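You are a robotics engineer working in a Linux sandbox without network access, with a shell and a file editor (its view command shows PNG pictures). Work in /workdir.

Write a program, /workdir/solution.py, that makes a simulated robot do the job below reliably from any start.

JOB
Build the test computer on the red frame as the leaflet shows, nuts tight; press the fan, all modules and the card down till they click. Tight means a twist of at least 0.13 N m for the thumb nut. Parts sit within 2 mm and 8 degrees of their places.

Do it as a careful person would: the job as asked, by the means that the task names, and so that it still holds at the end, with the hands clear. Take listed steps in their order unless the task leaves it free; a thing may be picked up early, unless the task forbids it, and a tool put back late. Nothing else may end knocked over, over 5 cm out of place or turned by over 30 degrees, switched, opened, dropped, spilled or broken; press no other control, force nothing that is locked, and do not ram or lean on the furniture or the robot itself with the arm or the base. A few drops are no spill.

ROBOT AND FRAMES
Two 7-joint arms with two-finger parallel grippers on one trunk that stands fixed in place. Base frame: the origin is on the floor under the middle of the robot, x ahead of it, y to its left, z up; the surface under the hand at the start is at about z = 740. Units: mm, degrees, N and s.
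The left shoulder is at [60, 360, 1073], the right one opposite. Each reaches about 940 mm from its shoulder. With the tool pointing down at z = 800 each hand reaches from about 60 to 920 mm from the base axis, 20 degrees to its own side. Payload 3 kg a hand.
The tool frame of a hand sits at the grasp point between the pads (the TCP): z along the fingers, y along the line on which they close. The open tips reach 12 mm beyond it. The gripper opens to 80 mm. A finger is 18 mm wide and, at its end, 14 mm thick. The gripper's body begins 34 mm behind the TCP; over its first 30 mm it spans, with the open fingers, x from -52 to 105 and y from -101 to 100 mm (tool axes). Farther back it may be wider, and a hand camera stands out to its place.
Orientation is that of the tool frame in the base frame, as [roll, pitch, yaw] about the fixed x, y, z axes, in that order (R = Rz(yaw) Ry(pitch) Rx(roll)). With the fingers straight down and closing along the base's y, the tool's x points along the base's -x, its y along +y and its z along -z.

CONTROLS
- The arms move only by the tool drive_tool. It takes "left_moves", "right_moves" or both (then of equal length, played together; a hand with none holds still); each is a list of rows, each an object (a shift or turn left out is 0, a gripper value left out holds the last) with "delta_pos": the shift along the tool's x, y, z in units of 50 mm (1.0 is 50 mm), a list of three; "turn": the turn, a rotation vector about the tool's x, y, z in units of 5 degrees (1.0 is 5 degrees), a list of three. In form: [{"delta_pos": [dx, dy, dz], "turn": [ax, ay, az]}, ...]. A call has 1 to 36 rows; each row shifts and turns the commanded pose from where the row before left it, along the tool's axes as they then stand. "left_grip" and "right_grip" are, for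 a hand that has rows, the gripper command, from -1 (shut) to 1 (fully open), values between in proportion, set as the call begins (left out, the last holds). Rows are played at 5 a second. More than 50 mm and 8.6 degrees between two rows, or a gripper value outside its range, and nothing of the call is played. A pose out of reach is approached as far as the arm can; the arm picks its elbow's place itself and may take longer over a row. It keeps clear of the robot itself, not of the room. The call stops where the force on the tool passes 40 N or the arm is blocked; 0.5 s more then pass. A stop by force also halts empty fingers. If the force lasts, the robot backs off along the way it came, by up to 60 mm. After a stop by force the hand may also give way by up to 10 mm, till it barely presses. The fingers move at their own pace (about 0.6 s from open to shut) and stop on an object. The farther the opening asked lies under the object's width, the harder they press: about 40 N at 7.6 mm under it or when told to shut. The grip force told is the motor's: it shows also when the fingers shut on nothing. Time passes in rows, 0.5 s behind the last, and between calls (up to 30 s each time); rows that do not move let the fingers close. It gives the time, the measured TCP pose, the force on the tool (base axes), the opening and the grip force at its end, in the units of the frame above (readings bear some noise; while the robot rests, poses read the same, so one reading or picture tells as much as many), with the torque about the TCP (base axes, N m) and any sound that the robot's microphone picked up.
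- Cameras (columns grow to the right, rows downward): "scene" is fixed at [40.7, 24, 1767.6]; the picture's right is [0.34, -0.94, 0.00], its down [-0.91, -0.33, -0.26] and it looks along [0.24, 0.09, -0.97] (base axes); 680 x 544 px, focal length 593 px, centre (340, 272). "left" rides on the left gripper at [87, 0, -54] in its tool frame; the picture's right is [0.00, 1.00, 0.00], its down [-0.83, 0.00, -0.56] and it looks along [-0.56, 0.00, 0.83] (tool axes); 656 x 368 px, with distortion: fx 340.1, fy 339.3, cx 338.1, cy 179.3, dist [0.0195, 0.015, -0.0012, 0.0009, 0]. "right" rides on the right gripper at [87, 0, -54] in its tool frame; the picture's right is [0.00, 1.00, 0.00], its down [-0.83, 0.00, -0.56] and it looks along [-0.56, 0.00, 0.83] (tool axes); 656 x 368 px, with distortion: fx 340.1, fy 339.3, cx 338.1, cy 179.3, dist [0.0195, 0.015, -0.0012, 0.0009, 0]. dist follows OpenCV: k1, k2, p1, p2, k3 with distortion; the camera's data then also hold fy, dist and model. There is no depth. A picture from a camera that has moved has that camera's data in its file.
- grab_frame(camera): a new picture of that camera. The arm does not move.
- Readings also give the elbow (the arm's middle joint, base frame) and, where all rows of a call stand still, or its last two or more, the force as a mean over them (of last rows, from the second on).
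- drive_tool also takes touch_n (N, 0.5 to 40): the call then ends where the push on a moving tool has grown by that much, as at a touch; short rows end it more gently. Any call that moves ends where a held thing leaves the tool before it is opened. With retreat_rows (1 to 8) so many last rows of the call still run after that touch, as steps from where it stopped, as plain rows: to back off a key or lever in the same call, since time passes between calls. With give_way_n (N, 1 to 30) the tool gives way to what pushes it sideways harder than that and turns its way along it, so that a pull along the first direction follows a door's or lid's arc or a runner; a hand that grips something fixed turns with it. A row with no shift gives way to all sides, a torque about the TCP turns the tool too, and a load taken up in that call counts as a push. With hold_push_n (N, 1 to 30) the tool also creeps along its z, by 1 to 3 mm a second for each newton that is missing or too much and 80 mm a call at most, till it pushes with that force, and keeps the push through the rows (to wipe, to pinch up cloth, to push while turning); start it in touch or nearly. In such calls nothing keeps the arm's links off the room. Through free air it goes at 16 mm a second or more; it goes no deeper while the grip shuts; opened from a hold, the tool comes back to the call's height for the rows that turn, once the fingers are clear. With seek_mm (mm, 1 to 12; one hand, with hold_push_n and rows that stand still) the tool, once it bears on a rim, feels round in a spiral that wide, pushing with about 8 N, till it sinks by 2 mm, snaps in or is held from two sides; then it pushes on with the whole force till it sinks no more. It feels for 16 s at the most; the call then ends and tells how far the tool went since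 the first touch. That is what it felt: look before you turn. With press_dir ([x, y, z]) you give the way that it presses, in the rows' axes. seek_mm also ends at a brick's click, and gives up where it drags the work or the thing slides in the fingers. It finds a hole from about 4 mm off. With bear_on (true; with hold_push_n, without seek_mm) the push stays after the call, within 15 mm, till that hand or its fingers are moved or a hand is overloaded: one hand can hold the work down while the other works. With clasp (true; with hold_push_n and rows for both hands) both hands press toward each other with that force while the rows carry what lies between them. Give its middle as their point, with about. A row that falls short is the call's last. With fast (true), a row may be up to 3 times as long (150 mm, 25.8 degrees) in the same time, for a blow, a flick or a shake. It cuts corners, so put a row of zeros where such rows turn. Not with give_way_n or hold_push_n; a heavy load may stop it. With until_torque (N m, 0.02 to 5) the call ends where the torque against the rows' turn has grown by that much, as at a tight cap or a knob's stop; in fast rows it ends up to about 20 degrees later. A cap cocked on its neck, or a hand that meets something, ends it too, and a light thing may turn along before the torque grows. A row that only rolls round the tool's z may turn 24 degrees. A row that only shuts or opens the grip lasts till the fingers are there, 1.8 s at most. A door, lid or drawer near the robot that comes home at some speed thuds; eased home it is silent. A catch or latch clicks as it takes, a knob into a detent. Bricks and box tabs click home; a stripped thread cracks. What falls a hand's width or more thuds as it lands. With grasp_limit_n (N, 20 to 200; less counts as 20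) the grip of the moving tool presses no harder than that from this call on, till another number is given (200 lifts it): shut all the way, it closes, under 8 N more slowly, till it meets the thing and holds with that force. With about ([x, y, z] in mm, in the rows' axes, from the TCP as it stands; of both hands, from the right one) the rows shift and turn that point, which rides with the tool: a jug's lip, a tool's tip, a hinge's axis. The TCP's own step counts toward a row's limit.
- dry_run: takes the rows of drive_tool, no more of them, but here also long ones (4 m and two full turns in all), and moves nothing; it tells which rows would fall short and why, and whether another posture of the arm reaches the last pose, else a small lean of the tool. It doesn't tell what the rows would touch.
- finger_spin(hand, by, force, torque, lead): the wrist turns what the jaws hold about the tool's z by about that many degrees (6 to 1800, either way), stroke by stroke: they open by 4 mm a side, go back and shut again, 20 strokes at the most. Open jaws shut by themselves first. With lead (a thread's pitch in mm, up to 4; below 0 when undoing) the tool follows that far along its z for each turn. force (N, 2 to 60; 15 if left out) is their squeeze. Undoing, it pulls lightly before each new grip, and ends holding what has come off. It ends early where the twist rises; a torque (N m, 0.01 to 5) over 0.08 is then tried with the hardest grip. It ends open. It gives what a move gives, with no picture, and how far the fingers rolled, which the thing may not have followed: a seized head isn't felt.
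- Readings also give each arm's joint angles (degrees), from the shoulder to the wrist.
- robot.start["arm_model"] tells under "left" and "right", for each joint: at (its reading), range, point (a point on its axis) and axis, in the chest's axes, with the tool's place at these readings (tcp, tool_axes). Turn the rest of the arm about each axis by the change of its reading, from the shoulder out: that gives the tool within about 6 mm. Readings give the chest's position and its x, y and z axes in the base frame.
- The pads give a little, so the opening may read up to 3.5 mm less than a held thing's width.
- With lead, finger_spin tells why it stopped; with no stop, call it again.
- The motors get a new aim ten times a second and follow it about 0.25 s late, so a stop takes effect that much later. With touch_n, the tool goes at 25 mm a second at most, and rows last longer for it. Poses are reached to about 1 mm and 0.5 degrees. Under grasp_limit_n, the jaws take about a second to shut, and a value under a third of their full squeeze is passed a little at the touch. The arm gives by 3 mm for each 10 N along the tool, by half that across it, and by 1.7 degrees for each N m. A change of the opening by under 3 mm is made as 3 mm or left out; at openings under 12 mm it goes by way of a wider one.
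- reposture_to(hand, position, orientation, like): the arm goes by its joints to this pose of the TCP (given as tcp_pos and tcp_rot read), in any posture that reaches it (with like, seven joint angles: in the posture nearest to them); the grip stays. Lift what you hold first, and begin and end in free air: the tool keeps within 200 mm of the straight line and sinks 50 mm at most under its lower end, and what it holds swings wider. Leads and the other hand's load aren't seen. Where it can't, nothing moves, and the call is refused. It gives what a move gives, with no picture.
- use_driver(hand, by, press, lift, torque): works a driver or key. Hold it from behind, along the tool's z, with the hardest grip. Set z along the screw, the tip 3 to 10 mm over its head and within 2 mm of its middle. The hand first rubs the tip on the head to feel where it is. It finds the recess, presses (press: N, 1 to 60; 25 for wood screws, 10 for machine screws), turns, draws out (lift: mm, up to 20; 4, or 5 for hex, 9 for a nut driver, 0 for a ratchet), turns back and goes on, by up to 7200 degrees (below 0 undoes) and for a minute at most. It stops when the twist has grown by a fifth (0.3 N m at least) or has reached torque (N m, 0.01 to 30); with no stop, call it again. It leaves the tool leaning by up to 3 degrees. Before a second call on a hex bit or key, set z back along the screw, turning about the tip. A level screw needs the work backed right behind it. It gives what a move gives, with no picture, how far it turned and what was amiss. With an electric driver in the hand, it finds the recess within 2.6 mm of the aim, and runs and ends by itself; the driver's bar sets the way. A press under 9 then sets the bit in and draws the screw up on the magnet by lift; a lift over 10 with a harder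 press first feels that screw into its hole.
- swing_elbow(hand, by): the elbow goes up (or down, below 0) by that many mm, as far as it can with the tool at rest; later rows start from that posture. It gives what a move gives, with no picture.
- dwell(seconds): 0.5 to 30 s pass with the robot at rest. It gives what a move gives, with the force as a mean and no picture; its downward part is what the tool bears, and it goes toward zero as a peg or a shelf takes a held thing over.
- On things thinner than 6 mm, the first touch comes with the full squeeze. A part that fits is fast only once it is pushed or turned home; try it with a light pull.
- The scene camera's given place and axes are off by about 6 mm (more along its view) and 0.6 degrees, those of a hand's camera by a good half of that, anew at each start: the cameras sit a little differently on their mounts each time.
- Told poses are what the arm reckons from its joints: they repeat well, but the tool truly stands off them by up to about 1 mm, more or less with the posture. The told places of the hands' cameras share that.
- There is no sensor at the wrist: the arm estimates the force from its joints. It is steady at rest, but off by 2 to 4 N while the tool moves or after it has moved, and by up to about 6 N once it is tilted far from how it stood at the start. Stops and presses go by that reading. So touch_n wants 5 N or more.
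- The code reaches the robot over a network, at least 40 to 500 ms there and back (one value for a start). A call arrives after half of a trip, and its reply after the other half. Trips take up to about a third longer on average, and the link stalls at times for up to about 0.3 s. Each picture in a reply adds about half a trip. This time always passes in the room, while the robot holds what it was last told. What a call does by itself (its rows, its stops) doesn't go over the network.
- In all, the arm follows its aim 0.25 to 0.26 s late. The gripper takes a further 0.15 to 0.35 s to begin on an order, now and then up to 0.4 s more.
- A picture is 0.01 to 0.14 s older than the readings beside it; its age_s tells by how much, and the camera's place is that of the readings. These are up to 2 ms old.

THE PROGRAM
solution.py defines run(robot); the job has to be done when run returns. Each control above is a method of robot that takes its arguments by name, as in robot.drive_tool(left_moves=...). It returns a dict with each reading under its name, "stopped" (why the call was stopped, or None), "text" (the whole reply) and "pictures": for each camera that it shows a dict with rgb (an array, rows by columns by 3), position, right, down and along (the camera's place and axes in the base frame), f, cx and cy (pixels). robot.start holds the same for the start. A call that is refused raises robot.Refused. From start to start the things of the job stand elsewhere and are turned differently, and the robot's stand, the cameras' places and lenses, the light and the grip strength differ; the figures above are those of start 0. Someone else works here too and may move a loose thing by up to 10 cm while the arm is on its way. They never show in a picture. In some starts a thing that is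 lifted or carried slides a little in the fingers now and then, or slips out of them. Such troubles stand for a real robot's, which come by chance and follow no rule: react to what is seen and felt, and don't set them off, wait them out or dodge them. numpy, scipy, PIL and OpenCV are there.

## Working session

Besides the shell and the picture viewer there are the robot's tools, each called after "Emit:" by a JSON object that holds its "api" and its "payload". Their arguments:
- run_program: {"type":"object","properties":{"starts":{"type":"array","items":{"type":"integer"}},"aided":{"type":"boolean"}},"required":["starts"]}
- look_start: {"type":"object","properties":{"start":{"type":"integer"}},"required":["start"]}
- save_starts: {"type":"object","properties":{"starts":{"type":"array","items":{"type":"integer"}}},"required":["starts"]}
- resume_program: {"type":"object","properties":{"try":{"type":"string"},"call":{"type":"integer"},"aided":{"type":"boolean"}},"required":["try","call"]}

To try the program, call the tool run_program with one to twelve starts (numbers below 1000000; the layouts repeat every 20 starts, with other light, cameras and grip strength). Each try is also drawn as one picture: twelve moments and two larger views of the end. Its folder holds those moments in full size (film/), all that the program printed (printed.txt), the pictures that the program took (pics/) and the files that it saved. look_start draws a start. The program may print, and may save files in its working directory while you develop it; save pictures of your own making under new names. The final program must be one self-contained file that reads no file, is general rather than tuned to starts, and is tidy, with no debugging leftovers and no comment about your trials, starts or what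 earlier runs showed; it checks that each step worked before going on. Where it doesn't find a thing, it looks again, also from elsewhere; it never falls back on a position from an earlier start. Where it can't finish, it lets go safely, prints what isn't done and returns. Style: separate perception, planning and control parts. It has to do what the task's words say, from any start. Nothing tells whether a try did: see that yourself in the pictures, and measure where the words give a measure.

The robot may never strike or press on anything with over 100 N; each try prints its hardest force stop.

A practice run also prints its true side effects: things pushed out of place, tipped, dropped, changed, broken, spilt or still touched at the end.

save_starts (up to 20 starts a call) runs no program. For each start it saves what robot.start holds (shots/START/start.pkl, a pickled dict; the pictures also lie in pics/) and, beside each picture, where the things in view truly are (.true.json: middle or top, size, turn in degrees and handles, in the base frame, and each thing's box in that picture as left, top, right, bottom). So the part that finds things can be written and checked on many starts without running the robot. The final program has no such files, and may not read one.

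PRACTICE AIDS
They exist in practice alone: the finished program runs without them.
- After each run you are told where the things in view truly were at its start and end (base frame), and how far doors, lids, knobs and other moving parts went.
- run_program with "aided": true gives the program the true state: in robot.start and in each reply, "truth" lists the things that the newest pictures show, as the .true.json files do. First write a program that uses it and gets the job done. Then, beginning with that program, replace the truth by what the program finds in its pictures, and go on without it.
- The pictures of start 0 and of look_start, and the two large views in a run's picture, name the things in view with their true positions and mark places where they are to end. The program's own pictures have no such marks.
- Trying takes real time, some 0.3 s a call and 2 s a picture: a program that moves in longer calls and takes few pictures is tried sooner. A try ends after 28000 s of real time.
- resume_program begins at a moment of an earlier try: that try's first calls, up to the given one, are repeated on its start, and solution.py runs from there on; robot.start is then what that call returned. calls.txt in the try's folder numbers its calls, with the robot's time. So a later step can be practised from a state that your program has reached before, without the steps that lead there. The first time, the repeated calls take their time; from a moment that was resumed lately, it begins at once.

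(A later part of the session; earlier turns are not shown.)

```bash
cd /workdir && ls -la . src dev && wc -l src/*.py
```

```text
.:
total 92
drwxr-xr-x  9 agent agent  4096 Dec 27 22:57 .
drwxr-xr-x 22 root  root   4096 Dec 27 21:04 ..
drwxr-xr-x  2 agent agent  4096 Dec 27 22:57 __pycache__
drwxr-xr-x  2 agent agent  4096 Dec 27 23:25 dev
drwxr-xr-x  2 agent agent  4096 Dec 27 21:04 pics
drwxr-xr-x 34 agent agent  4096 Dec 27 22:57 runs
drwxr-xr-x 22 agent agent  4096 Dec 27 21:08 shots
-rw-r--r--  1 agent agent 47674 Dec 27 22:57 solution.py
drwxr-xr-x  2 agent agent  4096 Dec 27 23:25 src
drwxr-xr-x  3 agent agent  4096 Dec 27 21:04 start0

dev:
total 72
drwxr-xr-x 2 agent agent 4096 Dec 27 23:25 .
drwxr-xr-x 9 agent agent 4096 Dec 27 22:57 ..
-rw-r--r-- 1 agent agent 2832 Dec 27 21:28 ba.py
-rw-r--r-- 1 agent agent 2039 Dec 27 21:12 base.py
-rw-r--r-- 1 agent agent 2054 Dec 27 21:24 base2.py
-rwxr-xr-x 1 agent agent  266 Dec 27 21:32 build.sh
-rw-r--r-- 1 agent agent  668 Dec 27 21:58 dm.py
-rw-r--r-- 1 agent agent 1328 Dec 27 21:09 geo.py
-rw-r--r-- 1 agent agent 2936 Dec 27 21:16 kin.py
-rw-r--r-- 1 agent agent  893 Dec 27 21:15 mont.py
-rw-r--r-- 1 agent agent 1350 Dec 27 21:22 orth.py
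-rwxr-xr-x 1 agent agent   66 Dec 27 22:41 py
-rw-r--r-- 1 agent agent 1648 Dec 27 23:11 t_find.py
-rw-r--r-- 1 agent agent 1972 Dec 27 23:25 t_plan.py
-rw-r--r-- 1 agent agent 5004 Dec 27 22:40 tools.py
-rw-r--r-- 1 agent agent 7115 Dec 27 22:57 x_common.py

src:
total 104
drwxr-xr-x 2 agent agent  4096 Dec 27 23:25 .
drwxr-xr-x 9 agent agent  4096 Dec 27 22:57 ..
-rw-r--r-- 1 agent agent   194 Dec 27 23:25 00_head.py
-rw-r--r-- 1 agent agent  2607 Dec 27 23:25 10_geometry.py
-rw-r--r-- 1 agent agent  8166 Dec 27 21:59 20_shapes.py
-rw-r--r-- 1 agent agent  4153 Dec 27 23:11 25_parts.py
-rw-r--r-- 1 agent agent  5702 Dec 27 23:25 26_kinds.py
-rw-r--r-- 1 agent agent  1328 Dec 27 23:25 27_hand.py
-rw-r--r-- 1 agent agent 13734 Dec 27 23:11 30_vision.py
-rw-r--r-- 1 agent agent 10195 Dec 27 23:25 35_finding.py
-rw-r--r-- 1 agent agent  3171 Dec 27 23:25 38_tracking.py
-rw-r--r-- 1 agent agent  4917 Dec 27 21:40 50_kinematics.py
-rw-r--r-- 1 agent agent 15128 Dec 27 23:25 55_planning.py
-rw-r--r-- 1 agent agent  3876 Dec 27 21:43 60_arm.py
    9 src/00_head.py
   98 src/10_geometry.py
  162 src/20_shapes.py
   61 src/25_parts.py
  117 src/26_kinds.py
   31 src/27_hand.py
  255 src/30_vision.py
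  194 src/35_finding.py
   60 src/38_tracking.py
   92 src/50_kinematics.py
  275 src/55_planning.py
   85 src/60_arm.py
 1439 total
```

```bash
cd /workdir && cat src/00_head.py src/10_geometry.py src/20_shapes.py
```

```text
"""Builds the test computer on the red frame, as the leaflet shows."""

import copy
import functools
import itertools

import cv2
import numpy as np
from scipy.spatial.transform import Rotation
# ----------------------------------------------------------------------------
# Geometry: poses are 4 x 4 matrices, lengths are mm, angles degrees
# ----------------------------------------------------------------------------

UP = np.array([0.0, 0.0, 1.0])


def unit(v):
    v = np.asarray(v, float)
    return v / np.maximum(np.linalg.norm(v, axis=-1, keepdims=True), 1e-9)


def shift(x=0.0, y=0.0, z=0.0):
    pose = np.eye(4)
    pose[:3, 3] = x, y, z
    return pose


def turn(axis, angle=1.0):
    """A turn about 'x', 'y' or 'z', or by a rotation vector."""
    if isinstance(axis, str):
        axis = np.eye(3)["xyz".index(axis)]
    pose = np.eye(4)
    pose[:3, :3] = Rotation.from_rotvec(np.asarray(axis, float) * angle, degrees=True).as_matrix()
    return pose


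def placed(pose, point):
    """The same orientation at another place."""
    pose = pose.copy()
    pose[:3, 3] = point
    return pose


def raised(pose, height):
    return shift(z=height) @ pose


def backed(tool, distance):
    """A tool pose drawn back along its fingers."""
    return tool @ shift(z=-distance)


def inverse(pose):
    return placed(placed(pose, 0).T, -pose[:3, :3].T @ pose[:3, 3])


def apply(pose, points):
    return np.asarray(points, float) @ pose[:3, :3].T + pose[:3, 3]


def rotation_vector(pose):
    return Rotation.from_matrix(pose[:3, :3]).as_rotvec(degrees=True)


def nudged(pose, step):
    """Shifted by step[:3] and turned about its own origin by step[3:], both in outer axes."""
    return placed(turn(step[3:]) @ pose, pose[:3, 3] + step[:3])


def difference(a, b):
    """The step that nudges pose b to pose a."""
    return np.r_[a[:3, 3] - b[:3, 3], rotation_vector(a @ inverse(b))]


def poses_between(a, b, count):
    """Poses along the straight way from a to b, both included."""
    step = difference(b, a)
    return [nudged(a, step * i / count) for i in range(count + 1)]


def angle_between(a, b):
    return float(np.degrees(np.arccos(np.clip(unit(a) @ unit(b), -1, 1))))


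def bearing(v):
    return float(np.degrees(np.arctan2(v[1], v[0])))


def wrapped(angle, period=360.0):
    return (angle + period / 2) % period - period / 2


def frame_from(y_axis, z_axis, point):
    """A pose with this z axis, and its y axis as near to y_axis as can be."""
    z = unit(z_axis)
    x = unit(np.cross(y_axis, z))
    pose = shift(*point)
    pose[:3, :3] = np.c_[x, np.cross(z, x), z]
    return pose


def aligning(a, b):
    """The smallest turn that brings direction a to direction b."""
    return turn(unit(np.cross(a, b)), angle_between(a, b))


DOWN = turn("y", 180)
# ----------------------------------------------------------------------------
# Shapes: every thing is a few boxes and cylinders, each of one material
# ----------------------------------------------------------------------------

# Colour of a material: range of log(R/G), of log(B/G) and of the brightest channel,
# in a picture that is balanced so that the mat is grey at 0.45.
MATERIALS = {
    "black": ((-0.25, 0.45), (-0.25, 0.3), (0.0, 0.36)),
    "grey": ((-0.12, 0.12), (-0.15, 0.15), (0.12, 0.62)),
    "metal": ((-0.12, 0.22), (-0.3, 0.15), (0.14, 2.0)),
    "white": ((-0.08, 0.16), (-0.24, 0.1), (0.17, 2.0)),
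    "hole": ((-1.0, 1.2), (-1.5, 1.0), (0.0, 0.9)),
    "red": ((0.5, 2.5), (-0.5, 0.3), (0.12, 2.0)),
    "blue": ((-1.2, -0.12), (0.2, 1.2), (0.08, 2.0)),
    "green": ((-2.0, -0.25), (-0.9, -0.05), (0.08, 2.0)),
    "gold": ((0.0, 0.55), (-3.0, -0.6), (0.12, 2.0)),
    "ring": ((0.0, 0.4), (-1.2, -0.2), (0.3, 2.0)),
}
MATERIAL_NAMES = list(MATERIALS)


def box(x, y, z, material, traced=True):
    """A box from three (low, high) ranges; a single number r stands for (-r, r).

    A solid that is not traced hides things and is in the way, but gives no edges.
    """
    ranges = [(-r, r) if np.isscalar(r) else r for r in (x, y, z)]
    return [(np.array(ranges, float).T, -1, MATERIAL_NAMES.index(material), traced)]


def around(middle, half):
    return middle - half, middle + half


def cylinder(x, y, radius, z, material, traced=True):
    (corners, _, colour, _), = box(around(x, radius), around(y, radius), z, material)
    return [(corners, 2, colour, traced)]


def socket(x, y, half_x, half_y, z, material, wall=2.0):
    """An open box with thin walls."""
    inner_x, inner_y = half_x - wall, half_y - wall
    return (box(around(x, half_x), around(y, half_y), z, material)
            + box(around(x, inner_x), around(y, inner_y), (z[1] - 0.5, z[1] + 0.02), "hole", False))


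class Shape:
    def __init__(self, *solids):
        solids = [solid for group in solids for solid in group]
        self.low, self.high = np.array([solid[0] for solid in solids]).transpose(1, 0, 2)
        self.axis, self.material, self.traced = (np.array([solid[i] for solid in solids]) for i in (1, 2, 3))
        self.bounds = np.array([self.low.min(0), self.high.max(0)])
        self.radius = float(np.linalg.norm(self.bounds[1] - self.bounds[0]) / 2)
        self._edges = self._fixed_edges()

    def _fixed_edges(self, spacing=1.5):
        """Points on box edges and cylinder rims: solid, place within it (0 to 1), tangent, crowd.

        The crowd is the number of neighbours that share a point's error in the model.
        """
        rows = [np.zeros((0, 8))]
        for i in np.flatnonzero(self.traced):
            size = self.high[i] - self.low[i]
            if self.axis[i] < 0:
                for a in np.flatnonzero(size > 2.5):
                    count = int(min(size[a] / spacing, 8 + size[a] / 4))
                    for corner in itertools.product((0, 1), repeat=2):
                        place = np.insert(np.tile(corner, (count, 1)).astype(float), a,
                                          np.linspace(1 / size[a], 1 - 1 / size[a], count), axis=1)
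                        rows.append(np.c_[np.full(count, i), place, np.tile(np.eye(3)[a], (count, 1)),
                                          np.full(count, count * min(1, 40 / size[a]))])
            else:
                a = self.axis[i]
                count = int(max(14, np.pi * size[a - 1] / spacing))
                phase = np.arange(count) * 2 * np.pi / count
                ring = np.c_[np.cos(phase), np.sin(phase)]
                for end in (0, 1):
                    rows.append(np.c_[np.full(count, i), np.insert(ring / 2 + 0.5, a, end, axis=1),
                                      np.insert(ring[:, ::-1] * (-1, 1), a, 0, axis=1), np.full(count, count / 6)])
        return np.concatenate(rows)

    def edges(self, eye):
        """All edge points, with the outlines of cylinders as they are seen from the eye."""
        rows = [self._edges]
        for i in np.flatnonzero(self.traced & (self.axis >= 0)):
            a, size = self.axis[i], self.high[i] - self.low[i]
            to_eye = np.delete(eye - (self.low[i] + self.high[i]) / 2, a)
            near = size[a - 1] / 2 / max(np.linalg.norm(to_eye), 1e-6)
            if size[a] > 2.5 and near < 0.8:
                count = int(size[a] / 1.2)
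                along = np.linspace(0.8 / size[a], 1 - 0.8 / size[a], count)
                for side in (-1, 1):
                    phase = np.arctan2(to_eye[1], to_eye[0]) + side * np.arccos(near)
                    ring = np.tile([np.cos(phase), np.sin(phase)], (count, 1))
                    rows.append(np.c_[np.full(count, i), np.insert(ring / 2 + 0.5, a, along, axis=1),
                                      np.tile(np.eye(3)[a], (count, 1)), np.full(count, count)])
        rows = np.concatenate(rows)
        solid = rows[:, 0].astype(int)
        return self.low[solid] + rows[:, 1:4] * (self.high - self.low)[solid], rows[:, 4:7], rows[:, [0, 1, 2, 3, 7]]

    def cast(self, eye, rays):
        """For rays eye + t * ray: the first t that hits, the solid and the face's axis."""
        rays = np.where(np.abs(rays) < 1e-9, 1e-9, rays)
        first, second = (self.low - eye) / rays[:, None], (self.high - eye) / rays[:, None]
        near, far = np.minimum(first, second), np.maximum(first, second)
        face, enter, leave = near.argmax(2), near.max(2), far.min(2)
        for i in np.flatnonzero(self.axis >= 0):
            a = self.axis[i]
            start = np.delete(eye - (self.low[i] + self.high[i]) / 2, a)
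            flat = np.delete(rays, a, axis=1)
            square, half = (flat ** 2).sum(1), flat @ start
            gap = half ** 2 - square * (start @ start - ((self.high[i] - self.low[i])[a - 1] / 2) ** 2)
            root = np.sqrt(np.maximum(gap, 0))
            side = (-half - root) / square
            face[:, i] = np.where(side > near[:, i, a], 3, a)
            enter[:, i] = np.maximum(side, near[:, i, a])
            leave[:, i] = np.where(gap > 0, np.minimum((root - half) / square, far[:, i, a]), -1)
        enter = np.where((enter < leave) & (enter > 0), enter, np.inf)
        solid, rows = enter.argmin(1), np.arange(len(rays))
        return enter[rows, solid], solid, face[rows, solid]

    def distance(self, points):
        """How far points lie outside the shape (below 0: inside)."""
        offset = np.abs(points[:, None] - (self.low + self.high) / 2)
        half = (self.high - self.low) / 2
        over = offset - half
        for i in np.flatnonzero(self.axis >= 0):
            across = [k for k in range(3) if k != self.axis[i]]
            over[:, i, across[0]] = np.linalg.norm(offset[:, i, across], axis=1) - half[i, across[0]]
            over[:, i, across[1]] = -1e3
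        return (np.linalg.norm(np.maximum(over, 0), axis=2) + np.minimum(over.max(2), 0)).min(1)

    def surface(self, spacing):
        """Points all over the solids."""
        clouds = []
        for low, high, a in zip(self.low, self.high, self.axis):
            counts = np.maximum(np.ceil((high - low) / spacing).astype(int) + 1, 2 if a < 0 else 3)
            grid = np.stack(np.meshgrid(*[np.linspace(-1, 1, n) for n in counts]), -1).reshape(-1, 3)
            grid = grid[np.abs(grid).max(1) > 0.999]
            if a >= 0:
                across = [k for k in range(3) if k != a]
                flat = grid[:, across]
                grid[:, across] = unit(flat) * np.abs(flat).max(1, keepdims=True)
            clouds.append((low + high) / 2 + grid * (high - low) / 2)
        return np.concatenate(clouds)


class Body:
    """A shape at a pose in the base frame."""

    def __init__(self, shape, pose):
        self.shape, self.pose = shape, pose

    @property
    def middle(self):
        return apply(self.pose, self.shape.bounds.mean(0))

    def cast(self, eye, rays):
        return self.shape.cast(apply(inverse(self.pose), eye), rays @ self.pose[:3, :3])

    def distance(self, points):
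        return self.shape.distance(apply(inverse(self.pose), points))
```

```bash
cd /workdir && cat src/25_parts.py src/26_kinds.py src/27_hand.py
```

```text
# The parts, each in the axes that it has in the finished computer: x toward the drive's
# slot, y toward the memory modules, z up.
CORNERS = [(-1, 1), (1, 1), (-1, -1), (1, -1)]
HOLES = [(78.0 * i, 78.0 * j) for i, j in CORNERS]


def at_corners(half, solid):
    return [piece for i, j in CORNERS for piece in solid(half * i, half * j)]


# The frame's origin lies on its top, in the middle of the four studs.
FRAME = Shape(
    box((-96.65, 152.65), 94.65, (-4.5, 0), "red"),
    at_corners(78, lambda x, y: cylinder(x, y, 2, (0, 10.5), "hole", False) + cylinder(x, y, 1.8, (10.5, 20), "metal")),
    socket(130, 0, 7.4, 53.5, (0, 16), "black"))
SPACER = Shape(cylinder(0, 0, 6, 6, "white"), cylinder(0, 0, 2.1, 6.02, "hole"))
NUT = Shape(cylinder(0, 0, 10, (-5, 5), "gold"), cylinder(0, 0, 5, (-10, -5), "gold"),
            cylinder(0, 0, 2.0, (-10.02, 5.02), "hole"))
BOARD = Shape(
    box(85, 85, (-1.6, 0), "blue"),
    at_corners(78, lambda x, y: cylinder(x, y, 4.7, (-0.1, 0.02), "ring") + cylinder(x, y, 2.3, (-0.1, 0.04), "hole")),
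    box(68, around(64, 3.8), (0, 7.3), "gold"), box(68, around(44, 3.8), (0, 7.3), "gold"),
    box((-85, -63), (6, 32), (0, 26), "metal"), box((-85, -63), (-20, 4), (0, 22), "metal"),
    box((-85, -63), (-41, -23), (0, 28), "metal"),
    box(around(-10, 17), around(-6, 17), (0, 2.4), "white"),
    box((-31, -29), around(-6, 21.2), (0, 5.7), "black"), box((9, 11), around(-6, 21.2), (0, 5.7), "black"),
    [piece for x in ((-29, -22), (2, 9)) for y in ((-27.2, -25.2), (13.2, 15.2))
     for piece in box(x, y, (0, 5.7), "black", False)],
    cylinder(-42, -6, 1.6, (0, 16.5), "gold"), cylinder(22, -6, 1.6, (0, 16.5), "gold"),
    [piece for y in range(-18, 23, 10)
     for piece in cylinder(42, y, 3, (0, 7.2), "black", False) + cylinder(42, y, 2.9, (7.2, 7.4), "metal")],
    box((54, 74), (-8, 12), (0, 0.8), "black"), box((-50, -42), (22, 30), (0, 0.8), "black"),
    box((-55, -45), (-57, -47), (0, 0.8), "black"), box((4, 12), (-52, -44), (0, 0.8), "black"),
    socket(-24, -44, 12.3, 3.8, (0, 7.4), "black"), socket(52, -42, 26, 6.1, (0, 10), "metal"),
    socket(-15, -72, 28, 3.4, (0, 7), "black"))
PROCESSOR = Shape(box(19, 19, (0, 1.8), "green"), box(16, 16, (1.8, 5), "metal"))
SINK = Shape(
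    box(25, 25, (0, 24), "metal"), box(39, 7, (0, 2.7), "metal"),
    cylinder(-32, 0, 2.3, (-0.02, 2.72), "hole"), cylinder(32, 0, 2.3, (-0.02, 2.72), "hole"),
    at_corners(20, lambda x, y: cylinder(x, y, 1.6, (24, 31), "metal", False)))
FAN = Shape(box(25, 25, (0, 15), "black"), cylinder(0, 0, 7.5, (14, 15.02), "white"),
            at_corners(20, lambda x, y: cylinder(x, y, 1.9, (-0.02, 15.02), "hole")))
CELL = Shape([(np.array([[-10, -1.6, 0], [10, 1.6, 20]], float), 1, MATERIAL_NAMES.index("metal"), True)])
MEMORY = Shape(box(63, 2.8, (8, 31.5), "green"), box(66.5, 0.7, (0, 31), "green"))
DRIVE = Shape(box(3.5, 50, (0, 70), "black"))
POWER = Shape(box(26, 0.8, (17.5, 40), "gold"), box(26, 5, (8, 17.5), "white"), box(23, 3.5, (0, 8), "white"),
              [piece for x in (-16, 0, 16) for piece in box(around(x, 5), 5.4, (22, 34.5), "black")])
CARD = Shape(box(42, 0.8, (8, 52), "red"), box((-30, 20), 0.8, (0, 8), "gold"),
             box((-42, -22), 7, (34, 49), "metal"), box((-8.5, 7), 2, (21, 36), "black"))

# The work mat with what is fixed on it, in the axes of the frame as that stands on it at first.
MAT = Shape(box((-322, 378), (-190, 120), (-18, -10), "grey"), box(1500, 1500, (-80, -18), "hole", False))
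HOLDERS = Shape(
    socket(208, 35, 6.3, 70, (-10, 5), "grey"), socket(254, 35, 6.3, 70, (-10, 5), "grey"),
    socket(310, 40, 6.8, 53.3, (-10, 5), "grey"), socket(353, -10, 4.7, 13.2, (-10, 0.7), "grey"),
    socket(253, -87, 45.3, 4.1, (-10, 6), "grey"), socket(266, -153, 29.2, 8.2, (-10, 5.4), "grey"),
    [piece for x in (-180, -280) for piece in box(around(x, 3), (-38, 82), (-10, -3), "grey", False)],
    box(around(-282, 12), around(-135, 12), (-10, -3), "grey", False))
LEAFLET = Shape(box((-80, 355), (0, 20), (-20, 320), "hole", False))
LEAFLET_POSE = shift(0, 164, -18) @ turn("x", -36.4)
FRAME_TOP = 758.0  # the frame on the mat on the table
X, Y, Z = np.eye(3)


class Pinch:
    """A way to hold a part: a point between the pads, depth mm ahead of the TCP, and the line across them.

    lean is the most that the fingers may lean from the part's z while it is put in (below 0: not for that).
    """

    def __init__(self, point, across, width, depth, lean=30.0, cost=0.0):
        self.pose = frame_from(across, Y if across[2] else -Z, point)
        self.width, self.depth, self.lean, self.cost = width, depth, lean, cost


def all_round(width, depth, lean):
    return [Pinch((0, 0, 0), turn("z", yaw)[:3, 1], width, depth, lean, cost=0.6 * (yaw % 30 > 0))
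            for yaw in range(0, 180, 15)]


def tipped(axis, period, *angles):
    return [(turn(axis, angle), period) for angle in angles]


def yaws(step):
    return [turn("z", yaw) for yaw in range(0, 360, step)]


class Kind:
    """A sort of part: how it shows in a picture, how it can stand or lie, and how it can be held.

    cue and spot: what marks it out from above, and the radius of that mark.
    stances: the turns in which it can rest, each with the yaw after which it looks the same again.
    alike: the turns after which it fits its place as before.  stands: its poses in the mat's holders.
    thin: it stands upright only in a slot.
    """

    def __init__(self, name, shape, cue, spot, stances, pinches, alike=(np.eye(4),), stands=(), thin=False):
        self.name, self.shape, self.cue, self.spot = name, shape, cue, spot
        self.stances, self.pinches, self.alike, self.stands, self.thin = stances, pinches, alike, stands, thin
        self.round = stances[0][1] == 0
        self.cloud = shape.surface(max(shape.radius / 12, 2.0))

    def orientations(self):
        step = float(np.clip(np.degrees(6 / self.shape.radius), 9, 30))
        return [turn("z", yaw) @ stance for stance, period in self.stances
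                for yaw in np.linspace(0, period, max(int(period / step), 1), endpoint=False)]


SPACERS = Kind("spacer", SPACER, "bright", 6, tipped("y", 0, 0) + tipped("y", 180, 90), all_round(12, 8, 16), yaws(30))
NUTS = Kind("thumb nut", NUT, "gold", 10, tipped("y", 0, 0, 180) + tipped("y", 360, 45, 90), all_round(20, 10, 2),
            yaws(30))
BOARDS = Kind("board", BOARD, "blue", 80, tipped("y", 360, 0), [Pinch((-10, 9, 3.5), X, 42.5, 10, 16)])
PROCESSORS = Kind("processor", PROCESSOR, "green", 22, tipped("y", 90, 0), [Pinch((0, 0, 0.9), Y, 38, 10)],
                  stands=[shift(-282, -135, -3) @ turn("z", 5)])
CELLS = Kind("clock cell", CELL, "bright", 8, tipped("x", 180, 0) + tipped("x", 0, 90),
             [Pinch((0, 0, 16.5), Y, 3.2, 8, 46)],
             [shift(z=10) @ turn("y", angle) @ shift(z=-10) for angle in range(-45, 46, 15)],
             [shift(353, -10, -10) @ turn("z", 90)], thin=True)
SINKS = Kind("heat sink", SINK, "ribbed", 25, tipped("y", 180, 0), [Pinch((0, 0, 21), Y, 50, 8)], yaws(180))
FANS = Kind("fan", FAN, "dark", 25, tipped("y", 90, 0), [Pinch((0, 0, 7.5), across, 50, 7.5, 16) for across in (X, Y)],
            yaws(90))
MEMORIES = Kind("memory module", MEMORY, "green", 25, tipped("x", 180, 0, 90),
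                [Pinch((0, 0, 28), Y, 5.6, 9.5, 8), Pinch((40, 0, 28), Y, 5.6, 9.5, 8, 3),
                 *[Pinch((-10, y, 15.7), Z, 31.5, 10, -1) for y in (-0.7, 0.7)]],
                stands=[shift(x, 35, -10) @ turn("z", 90) for x in (208, 254)], thin=True)
DRIVES = Kind("drive", DRIVE, "dark", 40, tipped("y", 180, 0, 90),
              [Pinch((0, 0, 60), X, 7, 4), Pinch((0, 35, 60), X, 7, 4, 8, 3), Pinch((0, -15, 35), Z, 70, 10, -1)],
              stands=[shift(310, 40, -10)], thin=True)
POWERS = Kind("power module", POWER, "gold", 20, tipped("x", 180, 0) + tipped("x", 360, 90),
              [Pinch((0, 0, 28), Y, 10.8, 8, 16), Pinch((0, 0, 13), X, 52, 8, -1)],
              stands=[shift(266, -153, -10)], thin=True)
CARDS = Kind("card", CARD, "red", 32, tipped("x", 360, 0, 90, -90),
             [Pinch((-5, 0, 45), Y, 1.6, 6, 8), Pinch((14, 0, 45), Y, 1.6, 6, 8, 1), Pinch((28, 0, 45), Y, 1.6, 6, 8, 2),
              *[Pinch((-32, y, 41.5), X, 20, 9.5, -1) for y in (-4.5, 4.5)]],
             stands=[shift(253, -87, -10) @ turn("z", yaw) for yaw in (0, 180)], thin=True)

# What is in the kit, large parts first.
KIT = {BOARDS: 1, DRIVES: 1, MEMORIES: 2, CARDS: 1, POWERS: 1, SINKS: 1, FANS: 1, PROCESSORS: 1, CELLS: 1,
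       NUTS: 4, SPACERS: 4}


class Part(Body):
    def __init__(self, kind, pose):
        super().__init__(kind.shape, pose)
        self.kind = kind

    @property
    def cloud(self):
        return apply(self.pose, self.kind.cloud)

    @property
    def tilt(self):
        return angle_between(self.pose[:3, 2], UP)


class Step:
    """One part of the leaflet: its seat on the frame (base None) or on another part, and how it is made fast.

    mouth is the height over the seat at which the part meets its studs, pins or slot.
    """

    def __init__(self, kind, base, seat, mouth, fastening=None):
        self.kind, self.base, self.seat, self.mouth, self.fastening = kind, base, seat, mouth, fastening


STEPS = [
    *[Step(SPACERS, None, shift(x, y, 6), 20) for x, y in HOLES],
    Step(BOARDS, None, shift(z=13.6), 8),
    *[Step(NUTS, BOARDS, shift(x, y, 10), 7.8, "screw") for x, y in HOLES],
    Step(PROCESSORS, BOARDS, shift(-10, -6, 2.4), 3.3),
    Step(CELLS, BOARDS, shift(-24, -44), 7.4),
    Step(SINKS, BOARDS, shift(-10, -6, 7.4), 9.1),
    Step(FANS, SINKS, shift(z=24), 7, "click"),
    *[Step(MEMORIES, BOARDS, shift(0, y), 7.3, "click") for y in (44, 64)],
    Step(DRIVES, None, shift(130), 16),
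    Step(CARDS, BOARDS, shift(-10, -72), 7, "click"),
    Step(POWERS, BOARDS, shift(52, -42), 10, "click")]
# The hand, in the tool's axes.
WIDEST = 80.0


def on_finger(side, gap, pieces):
    return [solid for x, across, *rest in pieces
            for solid in box(x, sorted(side * (gap / 2 + y) for y in across), *rest)]


@functools.lru_cache(64)
def fingers(gap):
    slices = [(9, 14, (3, 12)), (9.5, 14.5, (-4, 3)), (10, 18, (-10, -4)), (10.5, 22, (-18, -10)), (10.5, 26, (-34, -18))]
    return Shape(*[on_finger(side, gap, [(x, (0, y), z, "black", False) for x, y, z in slices]) for side in (-1, 1)])


@functools.lru_cache(64)
def finger_cloud(gap):
    return fingers(gap).surface(3.5)


# The gripper's body, the camera on its bracket, and the wrist.
PALM = Shape(*[box(x, y, z, "white", False) for x, y, z in [
    (30, 101, (-100, -34)), ((-52, -30), 45, (-78, -38)), ((30, 80), 25, (-100, -60)), ((86, 104), 70, (-85, -44)),
    ((74, 114), 70, (-85, -58)), (50, 50, (-260, -100))]])
PALM_CLOUD = PALM.surface(7.0)

# The sides of the open fingertips that the hand's camera sees.
FINGER_FACES = [Shape(on_finger(side, WIDEST, [
    ((8.98, 9), (1.5, 9.2), (-4, 9.3), "black", True), ((8.98, 9), (9.2, 14.3), (-4, 9.3), "white", True),
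    ((8.98, 9), (-2, 1.5), (-7, 9.3), "black", False), ((8.98, 9), (1.5, 9.2), (-7, -4), "black", False),
    ((8.98, 9), (9.2, 14.3), (-7, -4), "white", False)])) for side in (-1, 1)]
```

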